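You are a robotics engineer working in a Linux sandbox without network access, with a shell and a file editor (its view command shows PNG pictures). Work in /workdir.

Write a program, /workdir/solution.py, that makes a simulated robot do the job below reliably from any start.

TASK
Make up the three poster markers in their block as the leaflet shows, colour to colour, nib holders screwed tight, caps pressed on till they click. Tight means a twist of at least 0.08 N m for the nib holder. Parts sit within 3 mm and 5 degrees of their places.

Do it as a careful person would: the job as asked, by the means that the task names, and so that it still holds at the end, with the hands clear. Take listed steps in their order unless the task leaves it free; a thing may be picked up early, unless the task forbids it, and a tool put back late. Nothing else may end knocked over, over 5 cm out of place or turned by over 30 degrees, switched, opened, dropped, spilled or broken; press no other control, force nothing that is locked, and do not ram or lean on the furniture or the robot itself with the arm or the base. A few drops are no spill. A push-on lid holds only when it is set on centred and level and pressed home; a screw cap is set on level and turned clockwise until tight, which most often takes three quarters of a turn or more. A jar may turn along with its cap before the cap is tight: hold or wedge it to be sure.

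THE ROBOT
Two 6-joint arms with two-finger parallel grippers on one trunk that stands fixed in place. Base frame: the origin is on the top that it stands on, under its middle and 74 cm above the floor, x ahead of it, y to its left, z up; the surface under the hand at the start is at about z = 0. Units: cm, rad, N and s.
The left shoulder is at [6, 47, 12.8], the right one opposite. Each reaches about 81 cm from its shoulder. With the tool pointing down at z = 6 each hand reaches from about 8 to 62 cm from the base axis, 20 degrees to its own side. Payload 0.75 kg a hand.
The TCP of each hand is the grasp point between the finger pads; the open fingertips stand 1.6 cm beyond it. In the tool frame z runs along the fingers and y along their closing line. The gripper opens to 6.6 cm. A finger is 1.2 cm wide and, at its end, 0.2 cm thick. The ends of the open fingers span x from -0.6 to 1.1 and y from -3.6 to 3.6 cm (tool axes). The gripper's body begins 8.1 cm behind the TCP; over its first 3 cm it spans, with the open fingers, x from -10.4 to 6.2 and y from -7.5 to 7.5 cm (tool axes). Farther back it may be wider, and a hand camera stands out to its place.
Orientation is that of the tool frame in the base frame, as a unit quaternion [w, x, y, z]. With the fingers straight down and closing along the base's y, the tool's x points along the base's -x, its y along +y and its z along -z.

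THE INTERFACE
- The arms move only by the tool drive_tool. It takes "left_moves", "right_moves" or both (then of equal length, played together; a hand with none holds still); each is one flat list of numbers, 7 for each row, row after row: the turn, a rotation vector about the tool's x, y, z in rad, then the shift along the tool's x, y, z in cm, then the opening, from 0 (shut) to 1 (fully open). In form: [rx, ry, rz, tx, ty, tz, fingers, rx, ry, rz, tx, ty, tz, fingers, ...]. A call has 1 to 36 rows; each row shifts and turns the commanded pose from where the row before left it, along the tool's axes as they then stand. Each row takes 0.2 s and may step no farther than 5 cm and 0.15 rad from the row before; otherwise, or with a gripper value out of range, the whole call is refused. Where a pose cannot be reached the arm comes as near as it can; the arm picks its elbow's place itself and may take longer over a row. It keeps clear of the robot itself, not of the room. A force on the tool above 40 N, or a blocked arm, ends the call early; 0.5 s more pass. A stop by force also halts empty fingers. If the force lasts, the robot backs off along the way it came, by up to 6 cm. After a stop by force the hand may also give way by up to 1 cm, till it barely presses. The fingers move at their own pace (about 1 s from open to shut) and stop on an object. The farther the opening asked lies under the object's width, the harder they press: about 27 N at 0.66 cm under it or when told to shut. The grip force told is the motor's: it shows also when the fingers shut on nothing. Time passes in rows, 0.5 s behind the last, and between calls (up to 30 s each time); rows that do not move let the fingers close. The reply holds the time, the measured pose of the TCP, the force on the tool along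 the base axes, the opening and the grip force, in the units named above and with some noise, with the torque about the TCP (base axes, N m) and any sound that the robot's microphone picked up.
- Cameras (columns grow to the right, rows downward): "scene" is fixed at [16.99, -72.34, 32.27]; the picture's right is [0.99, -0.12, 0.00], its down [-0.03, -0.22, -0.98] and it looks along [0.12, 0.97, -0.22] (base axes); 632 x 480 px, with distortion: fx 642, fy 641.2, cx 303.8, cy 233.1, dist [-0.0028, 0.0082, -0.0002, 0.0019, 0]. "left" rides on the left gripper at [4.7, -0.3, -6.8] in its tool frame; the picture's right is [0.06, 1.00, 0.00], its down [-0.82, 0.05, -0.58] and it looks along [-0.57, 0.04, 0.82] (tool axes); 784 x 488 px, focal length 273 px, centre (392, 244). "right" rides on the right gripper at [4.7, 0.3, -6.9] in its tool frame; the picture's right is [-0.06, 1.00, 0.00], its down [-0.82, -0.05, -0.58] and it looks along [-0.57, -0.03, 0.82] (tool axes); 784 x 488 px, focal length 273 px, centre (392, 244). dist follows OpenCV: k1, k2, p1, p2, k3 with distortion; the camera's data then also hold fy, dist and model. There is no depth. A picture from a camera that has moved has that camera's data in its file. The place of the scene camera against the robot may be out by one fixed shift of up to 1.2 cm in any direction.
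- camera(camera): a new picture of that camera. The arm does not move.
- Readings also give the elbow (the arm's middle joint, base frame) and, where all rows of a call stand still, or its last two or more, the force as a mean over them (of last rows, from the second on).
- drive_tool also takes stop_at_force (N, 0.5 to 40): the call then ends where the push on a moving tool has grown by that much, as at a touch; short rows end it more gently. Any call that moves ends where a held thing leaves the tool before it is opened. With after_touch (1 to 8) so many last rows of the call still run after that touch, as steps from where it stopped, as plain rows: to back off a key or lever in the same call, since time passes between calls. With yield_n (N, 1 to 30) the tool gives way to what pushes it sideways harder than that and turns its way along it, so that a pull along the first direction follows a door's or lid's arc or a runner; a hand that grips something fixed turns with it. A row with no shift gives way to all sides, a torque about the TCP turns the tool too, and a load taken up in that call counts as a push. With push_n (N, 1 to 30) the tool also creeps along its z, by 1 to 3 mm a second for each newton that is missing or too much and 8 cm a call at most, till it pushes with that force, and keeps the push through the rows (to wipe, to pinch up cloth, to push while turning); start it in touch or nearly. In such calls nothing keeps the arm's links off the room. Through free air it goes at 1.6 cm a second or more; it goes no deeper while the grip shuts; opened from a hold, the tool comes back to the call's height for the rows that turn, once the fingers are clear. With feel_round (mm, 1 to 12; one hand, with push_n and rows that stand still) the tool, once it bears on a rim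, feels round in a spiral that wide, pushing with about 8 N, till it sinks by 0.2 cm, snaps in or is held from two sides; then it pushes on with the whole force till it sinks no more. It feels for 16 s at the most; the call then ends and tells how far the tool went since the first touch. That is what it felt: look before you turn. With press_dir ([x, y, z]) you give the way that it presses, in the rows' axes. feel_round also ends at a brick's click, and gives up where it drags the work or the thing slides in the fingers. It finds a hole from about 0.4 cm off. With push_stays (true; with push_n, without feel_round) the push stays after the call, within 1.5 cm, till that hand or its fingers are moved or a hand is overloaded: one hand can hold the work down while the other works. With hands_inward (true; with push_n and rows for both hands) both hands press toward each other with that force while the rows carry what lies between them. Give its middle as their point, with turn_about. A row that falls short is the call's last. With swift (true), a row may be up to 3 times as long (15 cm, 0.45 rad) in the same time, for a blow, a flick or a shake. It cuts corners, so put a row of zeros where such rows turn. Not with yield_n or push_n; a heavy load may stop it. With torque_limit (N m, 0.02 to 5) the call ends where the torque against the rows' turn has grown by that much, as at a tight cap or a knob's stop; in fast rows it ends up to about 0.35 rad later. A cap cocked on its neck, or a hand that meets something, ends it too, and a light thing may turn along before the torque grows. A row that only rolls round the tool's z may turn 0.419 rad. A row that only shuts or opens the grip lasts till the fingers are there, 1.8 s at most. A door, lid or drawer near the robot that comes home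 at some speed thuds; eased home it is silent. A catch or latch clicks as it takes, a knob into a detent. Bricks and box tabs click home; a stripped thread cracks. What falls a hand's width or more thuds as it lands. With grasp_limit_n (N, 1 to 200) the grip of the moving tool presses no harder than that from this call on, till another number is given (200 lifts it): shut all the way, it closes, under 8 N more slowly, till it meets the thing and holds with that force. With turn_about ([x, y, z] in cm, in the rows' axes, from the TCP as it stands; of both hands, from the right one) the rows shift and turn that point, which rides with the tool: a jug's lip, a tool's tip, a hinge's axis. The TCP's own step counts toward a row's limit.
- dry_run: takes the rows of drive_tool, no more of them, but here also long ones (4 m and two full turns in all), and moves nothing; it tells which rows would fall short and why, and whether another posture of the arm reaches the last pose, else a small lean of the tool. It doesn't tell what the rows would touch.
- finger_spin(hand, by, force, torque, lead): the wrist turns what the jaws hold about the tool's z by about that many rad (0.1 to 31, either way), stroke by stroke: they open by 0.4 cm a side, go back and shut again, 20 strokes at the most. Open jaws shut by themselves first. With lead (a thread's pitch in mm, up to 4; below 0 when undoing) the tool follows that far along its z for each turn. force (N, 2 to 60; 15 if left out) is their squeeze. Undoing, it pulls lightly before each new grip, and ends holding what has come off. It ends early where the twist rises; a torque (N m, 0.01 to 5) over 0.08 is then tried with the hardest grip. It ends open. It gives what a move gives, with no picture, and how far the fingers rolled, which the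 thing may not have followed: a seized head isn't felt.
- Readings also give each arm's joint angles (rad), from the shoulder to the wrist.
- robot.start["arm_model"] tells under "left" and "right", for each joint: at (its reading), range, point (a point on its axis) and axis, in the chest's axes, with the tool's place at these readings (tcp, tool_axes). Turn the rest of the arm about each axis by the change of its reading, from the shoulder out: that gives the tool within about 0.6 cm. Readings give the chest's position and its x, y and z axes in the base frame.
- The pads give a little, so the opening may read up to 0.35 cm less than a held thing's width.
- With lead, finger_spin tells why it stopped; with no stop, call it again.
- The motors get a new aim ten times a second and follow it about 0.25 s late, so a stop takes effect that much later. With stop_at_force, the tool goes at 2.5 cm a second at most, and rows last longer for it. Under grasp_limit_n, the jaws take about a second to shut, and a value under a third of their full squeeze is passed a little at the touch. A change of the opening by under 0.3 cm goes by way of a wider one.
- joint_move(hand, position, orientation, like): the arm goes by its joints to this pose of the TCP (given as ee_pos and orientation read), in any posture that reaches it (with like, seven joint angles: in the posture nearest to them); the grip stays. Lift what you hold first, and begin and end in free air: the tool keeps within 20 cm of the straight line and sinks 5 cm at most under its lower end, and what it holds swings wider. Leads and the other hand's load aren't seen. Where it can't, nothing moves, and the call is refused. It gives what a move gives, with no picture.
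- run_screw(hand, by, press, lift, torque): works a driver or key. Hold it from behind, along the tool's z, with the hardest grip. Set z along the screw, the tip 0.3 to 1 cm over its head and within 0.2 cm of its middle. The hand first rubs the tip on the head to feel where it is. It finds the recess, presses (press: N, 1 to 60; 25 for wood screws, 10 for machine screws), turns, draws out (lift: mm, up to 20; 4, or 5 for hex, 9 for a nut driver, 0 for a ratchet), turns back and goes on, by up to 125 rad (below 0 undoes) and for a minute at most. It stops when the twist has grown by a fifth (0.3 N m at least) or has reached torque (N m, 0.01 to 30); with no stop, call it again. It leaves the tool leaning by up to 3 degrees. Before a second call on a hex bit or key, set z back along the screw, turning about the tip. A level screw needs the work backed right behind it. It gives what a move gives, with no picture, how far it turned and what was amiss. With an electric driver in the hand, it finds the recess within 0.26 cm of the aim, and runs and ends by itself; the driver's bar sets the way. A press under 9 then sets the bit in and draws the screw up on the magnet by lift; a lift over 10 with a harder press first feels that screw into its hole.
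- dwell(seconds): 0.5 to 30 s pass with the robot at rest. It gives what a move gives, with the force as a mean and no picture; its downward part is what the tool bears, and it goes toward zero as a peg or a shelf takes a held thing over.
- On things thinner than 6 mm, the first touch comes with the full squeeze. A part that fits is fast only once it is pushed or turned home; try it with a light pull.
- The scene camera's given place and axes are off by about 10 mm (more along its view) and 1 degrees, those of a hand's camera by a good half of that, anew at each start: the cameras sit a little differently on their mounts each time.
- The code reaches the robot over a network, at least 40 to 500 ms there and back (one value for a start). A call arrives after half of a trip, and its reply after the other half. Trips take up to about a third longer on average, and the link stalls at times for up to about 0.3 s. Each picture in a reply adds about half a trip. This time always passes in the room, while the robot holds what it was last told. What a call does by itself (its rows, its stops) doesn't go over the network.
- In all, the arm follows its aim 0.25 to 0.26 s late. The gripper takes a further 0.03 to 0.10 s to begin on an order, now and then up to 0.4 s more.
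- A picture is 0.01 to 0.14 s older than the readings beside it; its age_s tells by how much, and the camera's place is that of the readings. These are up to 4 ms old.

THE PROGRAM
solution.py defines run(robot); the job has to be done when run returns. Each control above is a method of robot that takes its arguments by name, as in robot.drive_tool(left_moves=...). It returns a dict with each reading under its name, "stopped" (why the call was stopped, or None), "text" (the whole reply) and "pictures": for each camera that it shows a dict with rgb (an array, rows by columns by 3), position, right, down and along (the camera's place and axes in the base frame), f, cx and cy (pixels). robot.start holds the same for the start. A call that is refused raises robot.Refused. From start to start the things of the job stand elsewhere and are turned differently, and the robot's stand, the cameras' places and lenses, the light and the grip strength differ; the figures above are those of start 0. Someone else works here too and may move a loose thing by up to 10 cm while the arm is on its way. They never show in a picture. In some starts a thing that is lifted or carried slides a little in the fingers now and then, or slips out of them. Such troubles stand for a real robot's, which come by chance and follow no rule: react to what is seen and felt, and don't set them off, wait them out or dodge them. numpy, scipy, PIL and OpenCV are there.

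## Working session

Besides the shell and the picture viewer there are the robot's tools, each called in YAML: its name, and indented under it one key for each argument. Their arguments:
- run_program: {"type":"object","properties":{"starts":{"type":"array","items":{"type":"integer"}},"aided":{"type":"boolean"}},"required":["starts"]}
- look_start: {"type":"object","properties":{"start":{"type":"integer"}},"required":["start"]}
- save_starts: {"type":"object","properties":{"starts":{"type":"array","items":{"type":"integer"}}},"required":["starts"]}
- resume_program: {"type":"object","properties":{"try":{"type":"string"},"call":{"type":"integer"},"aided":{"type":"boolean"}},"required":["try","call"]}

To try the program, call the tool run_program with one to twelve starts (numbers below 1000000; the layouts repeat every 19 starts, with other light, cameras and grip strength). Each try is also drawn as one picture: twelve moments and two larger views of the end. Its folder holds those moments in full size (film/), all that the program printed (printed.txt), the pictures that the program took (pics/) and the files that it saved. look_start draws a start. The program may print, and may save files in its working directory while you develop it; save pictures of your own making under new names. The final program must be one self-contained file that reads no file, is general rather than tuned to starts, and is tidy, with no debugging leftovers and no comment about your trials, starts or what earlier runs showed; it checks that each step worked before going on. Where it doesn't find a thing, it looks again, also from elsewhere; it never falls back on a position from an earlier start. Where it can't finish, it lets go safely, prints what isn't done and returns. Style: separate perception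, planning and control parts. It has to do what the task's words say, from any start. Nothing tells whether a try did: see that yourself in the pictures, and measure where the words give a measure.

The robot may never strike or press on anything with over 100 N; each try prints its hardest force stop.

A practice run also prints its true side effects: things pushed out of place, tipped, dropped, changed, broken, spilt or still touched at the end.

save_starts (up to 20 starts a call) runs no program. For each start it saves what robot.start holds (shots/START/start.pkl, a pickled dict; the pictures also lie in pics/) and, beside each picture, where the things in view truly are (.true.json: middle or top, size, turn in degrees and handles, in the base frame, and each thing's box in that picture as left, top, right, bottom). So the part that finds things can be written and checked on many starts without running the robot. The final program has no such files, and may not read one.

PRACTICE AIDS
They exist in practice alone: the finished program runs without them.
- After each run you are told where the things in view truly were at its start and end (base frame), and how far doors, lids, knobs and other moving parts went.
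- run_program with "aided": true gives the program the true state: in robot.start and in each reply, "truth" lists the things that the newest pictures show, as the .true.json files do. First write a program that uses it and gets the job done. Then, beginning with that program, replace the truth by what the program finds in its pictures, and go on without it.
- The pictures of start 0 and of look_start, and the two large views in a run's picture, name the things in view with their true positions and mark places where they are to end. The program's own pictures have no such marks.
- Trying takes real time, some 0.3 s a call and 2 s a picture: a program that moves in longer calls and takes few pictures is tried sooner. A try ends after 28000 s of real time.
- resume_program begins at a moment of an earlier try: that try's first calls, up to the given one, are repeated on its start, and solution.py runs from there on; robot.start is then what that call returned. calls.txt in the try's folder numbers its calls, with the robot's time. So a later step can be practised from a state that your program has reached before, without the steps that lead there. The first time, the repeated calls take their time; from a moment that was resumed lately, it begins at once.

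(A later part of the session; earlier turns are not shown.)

```bash
cd /workdir; cat src/c_shapes.py src/d_finding.py
```

```text
# ======================================================================
# Perception: the shapes of the parts and of the fingers
# ======================================================================

BLOCK_SIZE = np.array([20.0, 8.0, 3.4])
SOCKET_PITCH, SOCKET_WIDTH, SOCKET_FLOOR = 6.2, 2.34, 0.8
HOLDER_SIZE = np.array([14.0, 6.0, 4.0])
HOLDER_PITCH, HOLDER_FLOOR = 4.5, 0.6
TAG_Y, TAG_SIZE = -2.71, (2.81, 1.41)
LEAFLET_LEAN, LEAFLET_LENGTH = 29 * DEG, 31.0
FULL_OPENING = 6.6


def box_corners(low, high):
    return np.array([[x, y, z] for x in (low[0], high[0]) for y in (low[1], high[1])
                     for z in (low[2], high[2])], float)


def tag_centre(slot):
    return np.array([slot * SOCKET_PITCH, TAG_Y, BLOCK_SIZE[2] + 0.04])


def block_outline(empty=(-1, 0, 1)):
    outline = Outline().rectangle(BLOCK_SIZE[2] * Z, BLOCK_SIZE[:2], "white", 20, 0.6, 0.04)
    for slot in (-1, 0, 1):
        outline.rectangle(tag_centre(slot), TAG_SIZE, "tint", 7)
        if slot in empty:
            outline.rectangle(np.array([slot * SOCKET_PITCH, 0, BLOCK_SIZE[2]]), (SOCKET_WIDTH,) * 2, "dark")
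    return outline


def finger_outline(width):
    """The three straight edges that each finger shows to its camera, in the tool frame."""
    outline = Outline()
    for side in (-1, 1):
        def at(x, y, z):
            return np.array([x, side * (width / 2 + y), z])
        outline.line(at(-0.096, -0.014, 1.6), at(-1.935, 0.509, -3.507), -side * Y, "dark", 24, trim=0.04)
        outline.line(at(-0.096, -0.014, 1.6), at(0.906, -0.014, 1.604), -side * Y, "dark", 6, trim=0.2)
        outline.line(at(0.906, 0.165, 1.604), at(1.573, 1.63, -1.694), X, "dark", 20, trim=0.05)
    return outline


def finger_hulls(width):
    """Convex pieces that together cover the fingers, in the tool frame."""
    tip = [[-0.1, 0, 1.6], [0.9, 0, 1.6], [0.9, 0.2, 1.6], [-0.1, 0.2, 1.6], [1.6, 0.3, -1.7], [1.6, 1.65, -1.7],
           [-1.95, 0.5, -3.5], [-1.95, 2.2, -3.5]]
    bow = [[1.6, 0.3, -1.7], [1.6, 1.65, -1.7], [-1.95, 0.5, -3.5], [-2.3, 0.6, -5.2], [-2.3, 2.6, -5.2],
           [2.0, 0.5, -3.2], [2.0, 2.3, -3.2], [2.7, 0.6, -4.3], [2.7, 2.4, -4.3], [2.7, 0.7, -5.4], [2.7, 2.6, -5.4]]
    return [(np.array(piece) + width / 2 * Y) * [1, side, 1] for piece in (tip, bow) for side in (-1, 1)]


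class Turned:
    """A solid of revolution: (radius, height, material of the face that follows) from the bottom up.

    Its patches are bits of its surface: place, normal, area and whether it is white there.
    """

    def __init__(self, profile):
        self.profile = profile
        self.r, self.z = np.array([p[:2] for p in profile], float).T
        self.height, self.radius = self.z.max(), self.r.max()
        wide = self.z[self.r == self.radius].max()
        self.pieces = [(0, wide, 0, self.radius), (wide, self.height, 0, self.r[self.r < self.radius].max())]
        patches = []
        for (r0, z0, material), (r1, z1, _) in zip(profile, profile[1:]):
            length = np.hypot(r1 - r0, z1 - z0)
            count = int(np.ceil(length / 0.8))
            for share in (np.arange(count) + 0.5) / count if material else ():
                r, z = r0 + share * (r1 - r0), z0 + share * (z1 - z0)
                for turn in np.arange(12) * np.pi / 6:
                    out = np.array([np.cos(turn), np.sin(turn), 0])
                    normal = ((z1 - z0) * out - (r1 - r0) * Z) / length
                    patches.append([*(r * out + z * Z), *normal, r * length / count * np.pi / 6, material == "white"])
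        self.patches = np.array(patches)

    def hulls(self):
        ring = np.linspace(0, 2 * np.pi, 16, endpoint=False)
        rings = [np.c_[r * np.cos(ring), r * np.sin(ring), np.full(16, z)] for r, z in zip(self.r, self.z)]
        return [np.vstack(pair) for pair in zip(rings, rings[1:])]

    def in_sight(self, points, eye):
        probes = points[:, None] + unit(eye - points)[:, None] * np.geomspace(0.12, 9, 22)[None, :, None]
        limit = np.interp(probes[..., 2], self.z + 1e-6 * np.arange(len(self.z)), self.r, left=-1, right=-1)
        return ~(np.hypot(probes[..., 0], probes[..., 1]) < limit - 0.02).any(1)

    def outline(self, eye, colour, white="white"):
        """The edges that an eye at this place in the solid's frame can see."""
        outline = Outline()
        ring = np.linspace(0, 2 * np.pi, 28, endpoint=False) + heading(eye)
        radial = np.c_[np.cos(ring), np.sin(ring), 0 * ring]
        slopes = unit(np.c_[np.diff(self.r), np.diff(self.z)])
        materials = [{"colour": colour, "white": white}.get(p[2]) for p in self.profile[:-1]]

        def facing(face, points):
            normals = slopes[face, 1] * radial - slopes[face, 0] * Z
            return np.sum(normals * unit(eye - points), 1)

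        def add(points, tangents, outward, material, keep):
            keep = keep & self.in_sight(points, eye)
            if material:
                outline.add(points[keep], tangents[keep], outward[keep], material)

        for k in range(1, len(self.r) - 1):
            points, tangents = self.r[k] * radial + self.z[k] * Z, np.cross(Z, radial)
            below, above = facing(k - 1, points), facing(k, points)
            up, down = (s * (slopes[j, 0] * radial + slopes[j, 1] * Z) for s, j in ((1, k - 1), (-1, k)))
            if slopes[k - 1, 0] * slopes[k, 1] - slopes[k - 1, 1] * slopes[k, 0] > 0:
                add(points, tangents, up, materials[k - 1], (below > 0.1) & (above < 0))
                add(points, tangents, down, materials[k], (above > 0.1) & (below < 0))
            if materials[k - 1] != materials[k] and colour in materials[k - 1:k + 1]:
                add(points, tangents, up if materials[k - 1] == colour else down, colour, (below > 0.1) & (above > 0.1))
        for k, (dr, dz) in enumerate(slopes):
            length = np.hypot(self.r[k + 1] - self.r[k], self.z[k + 1] - self.z[k])
            cosine = (dz * self.r[k] + dr * (eye[2] - self.z[k])) / max(dz * np.hypot(*eye[:2]), 1e-9)
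            if length < 0.25 or abs(cosine) > 0.98:
                continue
            count = int(np.clip(length / 0.25, 2, 24))
            share = (np.arange(count)[:, None] + 0.5) / count
            for turn in heading(eye) + np.arccos(cosine) * np.array([-1, 1]):
                out = np.array([np.cos(turn), np.sin(turn), 0])
                along = np.tile(dr * out + dz * Z, (count, 1))
                add(self.r[k] * out + self.z[k] * Z + share * length * along, along,
                    np.tile(dz * out - dr * Z, (count, 1)), materials[k], np.ones(count, bool))
        return outline


class Barrel:
    """A square tube with rounded edges and a threaded neck on top."""

    def __init__(self, half, rounding, shoulder, neck):
        self.half, self.rounding, self.shoulder, self.neck = half, rounding, shoulder, neck
        self.height, self.radius = neck.height, half
        self.pieces = [(0, shoulder, half, 0), (shoulder, neck.height, 0, neck.radius)]
        sides = [[*(half * out + across * np.cross(Z, out) + z * Z), *out, 0.75, 0] for out in (X, Y, -X, -Y)
                 for across in (-0.7, 0, 0.7) for z in np.arange(0.5, shoulder, 1.0)]
        foot = [[x, y, 0, 0, 0, -1, 1.0, 0] for x in (-0.5, 0.5) for y in (-0.5, 0.5)]
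        self.patches = np.vstack([sides, foot, neck.patches])

    def in_sight(self, points, eye):
        body = solid(pose(self.shoulder / 2 * Z), (self.half, self.half, self.shoulder / 2))
        return ~Room([body]).hides(points, eye, -0.05)

    def hulls(self):
        return [box_corners((-self.half, -self.half, 0), (self.half, self.half, self.shoulder))] + self.neck.hulls()

    def outline(self, eye, colour, white="white"):
        outline, middle = Outline(), self.shoulder / 2 * Z
        core = np.array([self.half, self.half, self.shoulder / 2]) - self.rounding
        for k in range(3):
            along, u, v = np.roll(np.eye(3), -k, 0)
            for a, b in ((-1, -1), (-1, 1), (1, -1), (1, 1)):
                point = middle + (a * u + b * v) * core
                normal = unit(np.cross(along, eye - point))
                normal *= np.sign(normal @ (a * u + b * v))
                if a * (normal @ u) >= 0 and b * (normal @ v) >= 0:
                    point = point + self.rounding * normal
                    outline.line(point - along * core, point + along * core, normal, colour,
                                 26 if k == 2 else 7, trim=0.02 if k == 2 else 0.05)
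        if eye[2] > self.shoulder + 1:
            ring = heading(eye) + np.linspace(-1.25, 1.25, 21)
            radial = np.c_[np.cos(ring), np.sin(ring), 0 * ring]
            outline.add(self.neck.radius * radial + self.shoulder * Z, np.cross(Z, radial), Z, colour)
        return outline.include(self.neck.outline(eye, colour, white).without(lambda points: ~self.in_sight(points, eye)))


BARREL = Barrel(1.1, 0.15, 9.25, Turned([(0.9, 9.25, "white"), (0.9, 10.2, "white"), (0.78, 10.2, None), (0, 10.2, None)]))
CARTRIDGE = Turned([(0, 0, "colour"), (0.625, 0, "colour"), (0.625, 9.85, "colour"), (0.625, 10.2, "white"),
                    (0.625, 11.2, "white"), (0.52, 11.5, "white"), (0, 11.5, None)])
NIB_HOLDER = Turned([(0, 0, "colour"), (1.2, 0, "colour"), (1.2, 3.1, "colour"), (0.8, 3.1, "white"), (0.8, 3.7, "white"),
                     (0.55, 4.2, "white"), (0.38, 4.2, "colour"), (0.38, 4.9, "colour"), (0.2, 5.3, "colour"), (0, 5.3, None)])
CAP = Turned([(0, 0, "colour"), (1.125, 0, "colour"), (1.125, 3.1, "colour"), (1.05, 3.2, "colour"), (0, 3.2, None)])
NECK_TOP = SOCKET_FLOOR + BARREL.height
SHAPES = {"barrel": BARREL, "cartridge": CARTRIDGE, "nib holder": NIB_HOLDER, "cap": CAP}


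def part_solids(shape, frame):
    return [solid(frame @ pose((low + high) / 2 * Z), (half, half, (high - low) / 2), rounding)
            for low, high, half, rounding in shape.pieces]


# ======================================================================
# Perception: finding the fingers, the block and the parts in pictures
# ======================================================================

def level_pose(x, y, yaw=0.0, z=0.0):
    return pose((x, y, z), rot(yaw * Z))


def levelled(frame):
    return level_pose(*frame[:2, 3], heading(frame[:3, 0]))


def lying_pose(shape, middle, yaw):
    axis = np.array([np.cos(yaw), np.sin(yaw), 0])
    return pose(np.r_[middle[:2], shape.radius] - shape.height / 2 * axis, np.c_[-Z, np.cross(axis, -Z), axis])


def settled(seen, resting):
    """The pose seen, with the height and the slope of a pose that rests on its support."""
    yaw = heading(seen[:3, 2]) - heading(resting[:3, 2]) if abs(resting[2, 2]) < 0.5 else swing(resting[:3, 0], seen[:3, 0], Z)
    return pose(np.r_[seen[:2, 3], resting[2, 3]], rot(yaw * Z) @ resting[:3, :3])


def fit_mount(pictures, given, near=None):
    """The camera's true pose on the tool, from (picture, finger opening) pairs."""
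    sights = [(View(picture, np.eye(4)), None) for picture, _ in pictures]
    outlines = [finger_outline(width) for _, width in pictures]

    def attempt(x, reaches):
        return Fit(sights, lambda y: inv(given @ twist(y)), lambda eye, k: outlines[k],
                   [0.5, 0.5, 1.2, 0.012, 0.012, 0.012], reaches, x)

    best = None if near is None else attempt(untwist(inv(given) @ near), (4, 2))
    for shift in [(0, 0, 0)] + [(a, b, c) for c in (0, -1.2, 1.2) for a in (0, -0.6, 0.6) for b in (0.6, -0.6, 0)]:
        if best is not None and best.share > 0.88:
            break
        fit = attempt(np.r_[shift, 0, 0, 0], (24, 16, 10, 6, 3, 2))
        best = fit if best is None or fit.share > best.share else best
    return inv(best.pose), best.share


def fit_block(view, guess, hidden, empty, level=False):
    """The block's pose, free or kept about level on the table; None if too little of it shows."""
    outline = block_outline(empty)
    spread = [1.5, 1.5, 0.12, 0.008, 0.008, 0.1] if level else [3, 3, 3, 0.15, 0.15, 0.15]
    fit = Fit([(view, hidden)], lambda x: guess @ twist(x), lambda eye, k: outline, spread, (20, 14) * level + (9, 6, 4, 2, 2))
    upright = angle(fit.pose[:3, 2], Z) < 12 * DEG and abs(fit.pose[2, 3]) < 4.5
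    enough = fit.count > 40 or (level and fit.count > 24 and fit.sigma[:2].max() < 0.12)
    return fit if upright and enough and fit.share > 0.65 else None


def find_tags(view, hidden):
    """Coloured patches of about a tag's size that lie on white."""
    tags = []
    for colour in COLOURS:
        for blob in view.blobs((view.layer(colour) > 0.5) & ~hidden, 14):
            centre = blob.mean(0)
            size = cv2.minAreaRect(np.float32(view.on_level(blob, BLOCK_SIZE[2])[:, :2]))[1]
            rim = cv2.convexHull(np.int32(blob))[:, 0] - centre
            rim = centre + rim + 3.5 * unit(rim)
            if 1.5 < max(size) < 4.4 and 0.6 < min(size) < 2.4 and view.lookup(view.layer("white"), rim).mean() > 0.45:
                tags.append((colour, centre))
    return tags


def find_block(view, hidden, empty=(-1, 0, 1), cover=None):
    """Searches the whole picture for the block; cover(pose) gives the pixels that its markers hide."""
    tags, eye, best = find_tags(view, hidden), view.camera[:3, 3], None
    for i, (colour_a, a) in enumerate(tags):
        for colour_b, b in tags[:i]:
            pa, pb = view.on_level(a, BLOCK_SIZE[2]), view.on_level(b, BLOCK_SIZE[2])
            for slot_a, slot_b in ((-1, 0), (0, 1), (0, -1), (1, 0), (-1, 1), (1, -1)):
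                scale = SOCKET_PITCH * abs(slot_b - slot_a) / max(norm(pb - pa), 1e-6)
                if colour_a == colour_b or not 0.78 < scale < 1.28:
                    continue
                rotation = rot(Z * heading((pb - pa) * (slot_b - slot_a)))
                guess = pose(eye + scale * (pa - eye) - rotation @ tag_centre(slot_a), rotation)
                fit = fit_block(view, guess, hidden | cover(guess) if cover else hidden, empty)
                if fit and (best is None or fit.count > best.count):
                    best = fit
                if best and best.share > 0.85 and best.count > 120:
                    return best
    return best


def read_tags(view, block, hidden):
    """The colour of each tag that shows, by slot."""
    seen = {}
    for slot in (-1, 0, 1):
        uv = view.project(apply(block, tag_centre(slot) + np.outer(np.linspace(-0.9, 0.9, 7), X)))
        uv = uv[view.inside(uv) & ~view.lookup(hidden, uv)]
        for colour in COLOURS:
            if len(uv) >= 4 and view.lookup(view.layer(colour), uv).mean() > 0.7:
                seen[slot] = colour
    return seen
```

```bash
cd /workdir; cat src/e_scene.py
```

```text
# ======================================================================
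# Perception: what stands where
# ======================================================================

ALL_PARTS = [(kind, colour) for kind in SHAPES for colour in COLOURS]
SURE = 0.5


class Part:
    """One piece of a marker; its frame has its origin at the foot and z along its axis."""

    def __init__(self, kind, colour, frame):
        self.kind, self.colour, self.frame, self.shape = kind, colour, frame, SHAPES[kind]
        self.placed, self.fast, self.score = False, False, 0.0

    def __str__(self):
        return f"{self.colour} {self.kind}"

    @property
    def key(self):
        return self.kind, self.colour

    @property
    def middle(self):
        return apply(self.frame, self.shape.height / 2 * Z)

    @property
    def upright(self):
        return bool(self.frame[2, 2] > 0.5)

    @property
    def in_holder(self):
        return self.kind == "cartridge" and self.upright and not self.placed

    def at(self, frame):
        return Part(self.kind, self.colour, frame)

    def solids(self):
        return part_solids(self.shape, self.frame)

    def outline(self, view, room):
        """The edges that a view can show of the part, in the part's frame."""
        eye = view.camera[:3, 3]
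        return self.shape.outline(apply(inv(self.frame), eye), self.colour).without(
            lambda points: room.hides(apply(self.frame, points), eye))


class Scene:
    """The block, the parts whose places are known, and the other things on the table."""

    def __init__(self, fixed):
        self.fixed, self.clutter = fixed, []
        self.block, self.holder = None, None
        self.slots, self.parts, self.lifted = {}, {}, set()

    def room(self, *without):
        solids = self.fixed + self.clutter
        for frame, size in ((self.block, BLOCK_SIZE), (self.holder, HOLDER_SIZE)):
            if frame is not None:
                solids = solids + [solid(frame @ pose(size[2] / 2 * Z), size / 2)]
        return Room(solids + [s for part in self.parts.values() if part not in without for s in part.solids()])

    def missing(self):
        return [key for key in ALL_PARTS if key not in self.parts]

    def forget(self, part):
        self.parts.pop(part.key, None)

    def marker(self, colour):
        """The parts of one colour that are in their places, from the barrel up."""
        return [part for kind in SHAPES for part in [self.parts.get((kind, colour))] if part and part.placed]

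    def empty_slots(self):
        return [slot for colour, slot in self.slots.items() if not self.marker(colour)]

    def axis(self, colour):
        """The frame on the table's level whose z is the axis of a marker."""
        return self.block @ pose(self.slots[colour] * SOCKET_PITCH * X)

    def place(self, part, height):
        part.placed, part.frame = True, self.axis(part.colour) @ pose(height * Z)
        self.parts[part.key] = part

    def move_block(self, block):
        self.block = levelled(block)
        for part in self.parts.values():
            if part.placed:
                self.place(part, part.frame[2, 3])

    def behind_markers(self, view, block):
        """The pixels that the markers hide if the block is at this pose."""
        hulls = [apply(part.frame, hull) for part in self.parts.values() if part.placed for hull in part.shape.hulls()]
        return view.cover(hulls, block @ inv(self.block))

    def sight_block(self, view, guess):
        """The fit of the block near a guess, or None if it is not there."""
        hidden = view.hidden | self.behind_markers(view, guess)
        fit = fit_block(view, guess, hidden, self.empty_slots(), level=True)
        return fit if fit and all(self.slots[c] == slot for slot, c in read_tags(view, fit.pose, hidden).items()) else None

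    def seek_block(self, views):
        """Finds the block anew, wherever it stands; tells whether it was found."""
        fits = [self.sight_block(view, self.block) for view in views]
        if not any(fits):
            rough = [find_block(view, view.hidden, self.empty_slots(), lambda at: self.behind_markers(view, at)) for view in views]
            fits = [self.sight_block(view, levelled(fit.pose)) for view, fit in zip(views, rough) if fit]
        if any(fits):
            self.move_block(max(filter(None, fits), key=lambda fit: fit.share * fit.count).pose)
        return any(fits)

    def seek_parts(self, views, held):
        """Finds the loose parts anew, on the table or else on the block or the holder."""
        loose = [part for part in self.parts.values() if not part.placed and part not in held]
        for view in views:
            view.hidden = view.hidden | self.behind_markers(view, self.block)
        holder, self.holder = self.holder, None
        room = self.room(*loose, *held)
        found = find_parts(views, [part.key for part in loose] + self.missing(), room)
        moved = {key: part for key, part in found.items() if part.score > (0.9 if key in self.parts else SURE)
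                 and not (key in self.parts and alike(part, self.parts[key]))}
        self.parts.update(moved)
        stock = [part for part in self.parts.values() if part.in_holder and part.key not in self.lifted]
        self.holder = holder_pose(stock, holder) if any(part.key in moved for part in stock) else holder
        if self.missing():
            found = find_parts(views, self.missing(), self.room(*held), (BLOCK_SIZE[2], HOLDER_SIZE[2]))
            self.parts.update({key: part for key, part in found.items() if part.score > SURE and self.borne(part)})

    def borne(self, part):
        """Whether something lies right under a part."""
        return self.room(part).distances(part.middle[None] - (part.shape.height / 2 if part.upright else part.shape.radius) * Z).min() < 0.5


def fit_loose(view, part, room, reaches=(14, 10, 6, 4, 2), stray=(0.8, 0.8, 0.2)):
    """Fits a part that rests on the table or in the holder."""
    frame, middle, outline = part.frame, part.middle, part.outline(view, room)
    lean = 0.025 if part.in_holder else 0.008
    return Fit([(view, view.hidden)], lambda x: shifted(turned(frame, x[3:], middle), x[:3]), lambda eye, k: outline,
               [*stray, lean, lean, 0.15], reaches)


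def fit_held(view, part, tool, grasp):
    """Fits a part between the fingers; grasp is its last known pose in the tool frame.

    The tops of the long parts lie in the hand's shade and their feet mirror the table, so any edge counts there.
    """
    def attempt(outline, reaches, x=None, lean=0.1, stray=0.3):
        return Fit([(view, view.fingers)], lambda y: tool @ twist(y) @ grasp, lambda eye, k: outline,
                   np.r_[stray, 0.05, stray, 0.12 * stray, lean, 0.12 * stray], reaches, x)

    eye = apply(inv(tool @ grasp), view.camera[:3, 3])
    coloured, plain = part.shape.outline(eye, part.colour), part.shape.outline(eye, "any", "any")
    if part.kind == "barrel":
        kept = attempt(plain, (6, 4, 2), lean=0.015, stray=0.1)
        slid = attempt(plain, (3, 2, 2), attempt(coloured, (24, 14, 10, 6, 4, 2)).x)
        return slid if slid.count > kept.count + 7 else kept
    if part.kind != "cartridge":
        return attempt(coloured, (14, 10, 6, 4, 2), lean=0.015 if part.kind == "cap" else 0.1)
    middle = coloured.without(lambda points: np.abs(points[:, 2] - 7.6) > 2.65)
    x = attempt(middle, (20, 14, 10, 6, 4, 2), lean=0.003).x
    ends = plain.without(lambda points: np.abs(points[:, 2] - 7.6) < 2.65)
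    foot = ends.without(lambda points: points[:, 2] > 0)
    whole = middle.include(ends).include(foot).include(foot)
    fits = [attempt(whole, (3, 2, 2), x + [0, 0, 0, 0, lean, 0]) for lean in np.arange(-4, 5) * 1.2 * DEG]
    return max(fits, key=lambda fit: fit.share - abs(fit.x[4]))


def fit_marker(view, scene, colour, axis, stray=0.5, held=None):
    """Fits the axis of a marker, as far as that is made up, starting from a guess."""
    marker, top, outline = scene.marker(colour), pose(NECK_TOP * Z), Outline()
    room, eye = scene.room(held, *marker), apply(inv(axis), view.camera[:3, 3])
    for k, part in enumerate(marker):
        if part.kind != "cartridge":
            lift = part.frame[2, 3]
            shown = Outline().include(part.shape.outline(eye - lift * Z, colour), lift)
            for upper in marker[k + 1:]:
                foot = upper.frame[2, 3] * Z
                shown = shown.without(lambda points: ~upper.shape.in_sight(points - foot, eye - foot))
            outline.include(shown.without(lambda points: room.hides(apply(axis, points), view.camera[:3, 3])))

    def attempt(reaches, x=None):
        return Fit([(view, view.hidden)], lambda y: axis @ top @ twist(y) @ inv(top), lambda eye, k: outline,
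                   [stray, stray, 0.1, 0.008, 0.008, 0.04], reaches, x)

    fit = attempt((16, 12) * (stray > 0.3) + (8, 5, 3, 2))
    if fit.share < 0.5:
        starts = np.linspace(-1.6 * stray, 1.6 * stray, 5)
        best = max((attempt((5, 3, 2), [a, b, 0, 0, 0, 0]) for a in starts for b in starts), key=lambda other: other.count)
        fit = best if best.share > 0.6 else fit
    return fit


def table_tint(views):
    """The colour of the table, as one camera shows it."""
    grid = np.stack(np.meshgrid(np.arange(10, 42.0), np.arange(-30, 40.0), [0.0]), -1).reshape(-1, 3)
    levels = np.vstack([view.lookup(view.levels(), uv[shown]) for view in views for uv, shown in [view.shows(grid)]])
    return np.median(-np.diff(levels, axis=1), 0)


def leaning_board(cells):
    """The solid for a leaflet that stands on these cells of the table, facing the robot."""
    ys = np.unique(cells[:, 1])
    front = np.array([[cells[cells[:, 1] == y, 0].min(), y] for y in ys])
    slopes = [(b[0] - a[0]) / (b[1] - a[1]) for a, b in zip(front, front[12:])]
    frame = level_pose(0, 0, -np.arctan(np.median(slopes)) if slopes else 0.0)
    x, y = (front @ frame[:2, :2]).T
    along = y[np.abs(x - np.median(x)) < 1.5]
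    foot = frame @ pose((np.median(x) - 0.7, (along.min() + along.max()) / 2, 0), rot(LEAFLET_LEAN * Y))
    return solid(foot @ pose((7, 0, LEAFLET_LENGTH / 2)), (7, np.ptp(along) / 2 + 1, LEAFLET_LENGTH / 2))


def find_clutter(views, known):
    """Solids for the bulky things that are not in the known room: all that no view sees the table through."""
    step = 0.5
    grid = np.stack(np.meshgrid(np.arange(0, 68, step), np.arange(-56, 56, step), np.arange(9.0), indexing="ij"), -1)
    seen, free = np.zeros((2, *grid.shape[:3]), bool)
    for view in views:
        uv, shown = view.shows(grid)
        shown &= np.linalg.norm(grid - view.camera[:3, 3], axis=-1) < 65
        seen |= shown
        free |= shown & (view.lookup(cv2.erode(view.layer("table"), np.ones((3, 3))), uv) > 0.5)
    heights, cells = np.cumprod(~free, 2).sum(2) * seen[..., 0], grid[:, :, 0]
    apart = known.distances(cells.reshape(-1, 3) + Z).min(0).reshape(heights.shape) > 2.0
    bulky = cv2.morphologyEx(np.uint8(apart & (heights > 4)), cv2.MORPH_OPEN, cv2.getStructuringElement(cv2.MORPH_ELLIPSE, (7, 7)))
    count, labels = cv2.connectedComponents(bulky)
    solids = []
    for k in range(1, count):
        mine = cells[labels == k][:, :2]
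        if mine[:, 0].max() > 62 and mine[:, 0].min() > 30:
            solids.append(leaning_board(mine))
        else:
            (x, y), size, turn = cv2.minAreaRect(np.float32(mine))
            height = min(np.percentile(heights[labels == k], 25) - 0.5, 8)
            solids.append(solid(level_pose(x, y, turn * DEG), (size[0] / 2 + 0.5, size[1] / 2 + 0.5, height)))
    return solids


def paint(view, part, room):
    """How well the picture's colours fit a part, from 0 to 1, and how much of the part is in sight."""
    eye = view.camera[:3, 3]
    local, patches = apply(inv(part.frame), eye), part.shape.patches
    facing = np.sum(patches[:, 3:6] * unit(local - patches[:, :3]), 1)
    patches, area = patches[facing > 0.1], (facing ** 2 * patches[:, 6])[facing > 0.1]
    area = area * part.shape.in_sight(patches[:, :3], local)
    points, white = apply(part.frame, patches[:, :3]), patches[:, 7] > 0
    uv, shown = view.shows(points)
    weight = area * shown * ~room.hides(points, eye)
    tinted = weight[~white] @ view.lookup(view.layer(part.colour), uv[~white]) / max(weight[~white].sum(), 1e-6)
    whitened = (weight[white] @ view.lookup(view.layer("white"), uv[white]) + 0.035) / (weight[white].sum() + 0.15)
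    fits = tinted * (0.3 + 0.7 * ramp(whitened, 0.1, 0.75)) if part.kind != "cap" else tinted
    return float(fits), float(weight.sum() / max(area.sum(), 1e-6))


def presence(view, part, room):
    """How surely a part shows in its place, from 0 to 1; of a cartridge only the head sticks out."""
    if part.kind != "cartridge":
        return paint(view, part, room)[0]
    outline = part.shape.outline(apply(inv(part.frame), view.camera[:3, 3]), part.colour, "any")
    head = outline.without(lambda points: points[:, 2] < 10.1)
    return Fit([(view, view.hidden)], lambda x: shifted(part.frame, x), lambda eye, k: head, [0.1] * 3, (5, 3, 2)).share


def guesses(view, blob, kind, colour, floors):
    """Ways in which a part of this kind could make a patch of colour."""
    shape = SHAPES[kind]
    tinted = shape.patches[shape.patches[:, 7] == 0]
    middle = np.average(tinted[:, 2], weights=tinted[:, 6])
    blob = blob[::max(len(blob) // 150, 1)]
    frames = []
    for floor in floors:
        spots = view.on_level(blob, floor + shape.radius)[:, :2]
        main = heading(np.linalg.eigh(np.cov(spots.T))[1][:, 1])
        for yaw in main + np.arange(0, 2 * np.pi, np.pi if shape.height > 8 else np.pi / 4):
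            centre = spots.mean(0) + (shape.height / 2 - middle) * np.array([np.cos(yaw), np.sin(yaw)])
            frames.append(shifted(lying_pose(shape, centre, yaw), floor * Z))
        if kind != "cartridge":
            spot = view.on_level(blob, floor + middle).mean(0)
            frames += [level_pose(*spot[:2], yaw, floor) for yaw in ((0, 0.5, 1.0) if kind == "barrel" else (0,))]
    if kind == "cartridge":
        outward = view.on_level(blob, 0) - view.camera[:3, 3]
        top = blob[np.argsort(np.linalg.norm(outward, axis=1))[-max(len(blob) // 8, 1):]].mean(0)
        frames += [level_pose(*view.on_level(uv, z)[:2], 0, HOLDER_FLOOR) for uv, z in ((top, 10.0), (blob.mean(0), 7.5))]
    return [Part(kind, colour, frame) for frame in frames]


def sightings(view, wanted, room, floors=(0.0,)):
    """Everything in one view that may be a wanted (kind, colour), as (score, part, how exact)."""
    def around(part):
        return room.plus([solid(pose(part.frame[:3, 3] * [1, 1, 0]), (2, 2, HOLDER_SIZE[2]))]) if part.in_holder else room

    def looks(part, blob):
        fits, share = paint(view, part, around(part))
        covered = view.lookup(view.cover(part.shape.hulls(), part.frame, 1), blob).mean()
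        return fits * covered * ramp(share, 0.2, 0.5) * (1.0 if part.upright != (part.kind == "barrel") else 0.8)

    found, eye = [], view.camera[:3, 3]
    for colour in {colour for _, colour in wanted}:
        for blob in view.blobs((view.layer(colour) > 0.5) & ~view.hidden, 40):
            spot = view.on_level(blob.mean(0), 4.5)
            if norm(spot - eye) > 55 or room.hides(view.on_level(blob[::len(blob) // 20], 7.0), eye).all():
                continue
            ranked = []
            for kind in [kind for kind, c in wanted if c == colour]:
                options = [(looks(part, blob), part) for part in guesses(view, blob, kind, colour, floors)
                           if -2 < part.middle[0] < 62 and abs(part.middle[1]) < 56]
                for upright in (True, False):
                    ranked += sorted((o for o in options if o[1].upright == upright), key=lambda o: -o[0])[:2 - upright]
            for score, part in sorted(ranked, key=lambda o: -o[0])[:4]:
                if score > 0.15:
                    fit = fit_loose(view, part, around(part), (6, 4, 2), (1.2, 1.2, 0.03))
                    part.frame = fit.pose
                    score = fit.share * looks(part, blob) * ramp(fit.count, 5, 20)
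                    if score > 0.2:
                        found.append((score, part, 1 / norm(part.middle - eye) ** 2))
    return found


def alike(a, b):
    return a.key == b.key and norm(a.middle - b.middle) < 1.8 and a.frame[:3, 2] @ b.frame[:3, 2] > 0.9


def find_parts(views, wanted, room, floors=(0.0,)):
    """The wanted parts that the views agree on, each with its score."""
    seen = [sightings(view, wanted, room, floors) for view in views]
    ranked = []
    for _, part, _ in (s for some in seen for s in some):
        groups = [[s for s in some if alike(s[1], part)] for some in seen]
        scores, parts, exact = zip(*[max(group, key=lambda s: s[0]) for group in groups if group])
        weights = np.array(scores) ** 2 * exact
        best = parts[int(np.argmax(weights))]
        shift = np.average([p.middle for p in parts], 0, weights) - best.middle
        merged = best.at(shifted(best.frame, shift))
        merged.score = float(np.sum(np.array(scores) ** 2))
        ranked.append(merged)
    found = {}
    for part in sorted(ranked, key=lambda part: -part.score):
        if part.key not in found and all(Room(other.solids()).distances(part.middle[None]).min() > 0.3 for other in found.values()):
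            found[part.key] = part
    return found


def holder_pose(parts, last=None):
    """The holder's pose from the cartridges that stand in it in a row; one alone is taken for its middle."""
    spots = np.array([part.middle[:2] for part in parts if part.in_holder])
    if len(spots) > 1:
        return level_pose(*spots.mean(0), heading(np.linalg.svd(spots - spots.mean(0))[2][0]))
    return pose(np.r_[spots[0], 0], last) if len(spots) else last


def white_balance(views, block):
    """Gains that make the top of the block grey, as one camera shows it."""
    points = apply(block, [[x, 2.6, BLOCK_SIZE[2]] for x in np.arange(-9, 9.1)])
    whites = np.vstack([view.lookup(view.image, uv[shown & (view.lookup(view.layer("white"), uv) > 0.5)])
                        for view in views for uv, shown in [view.shows(points)]])
    return np.median(whites[:, 1:2] / whites, 0) if len(whites) > 10 else np.ones(3)
```

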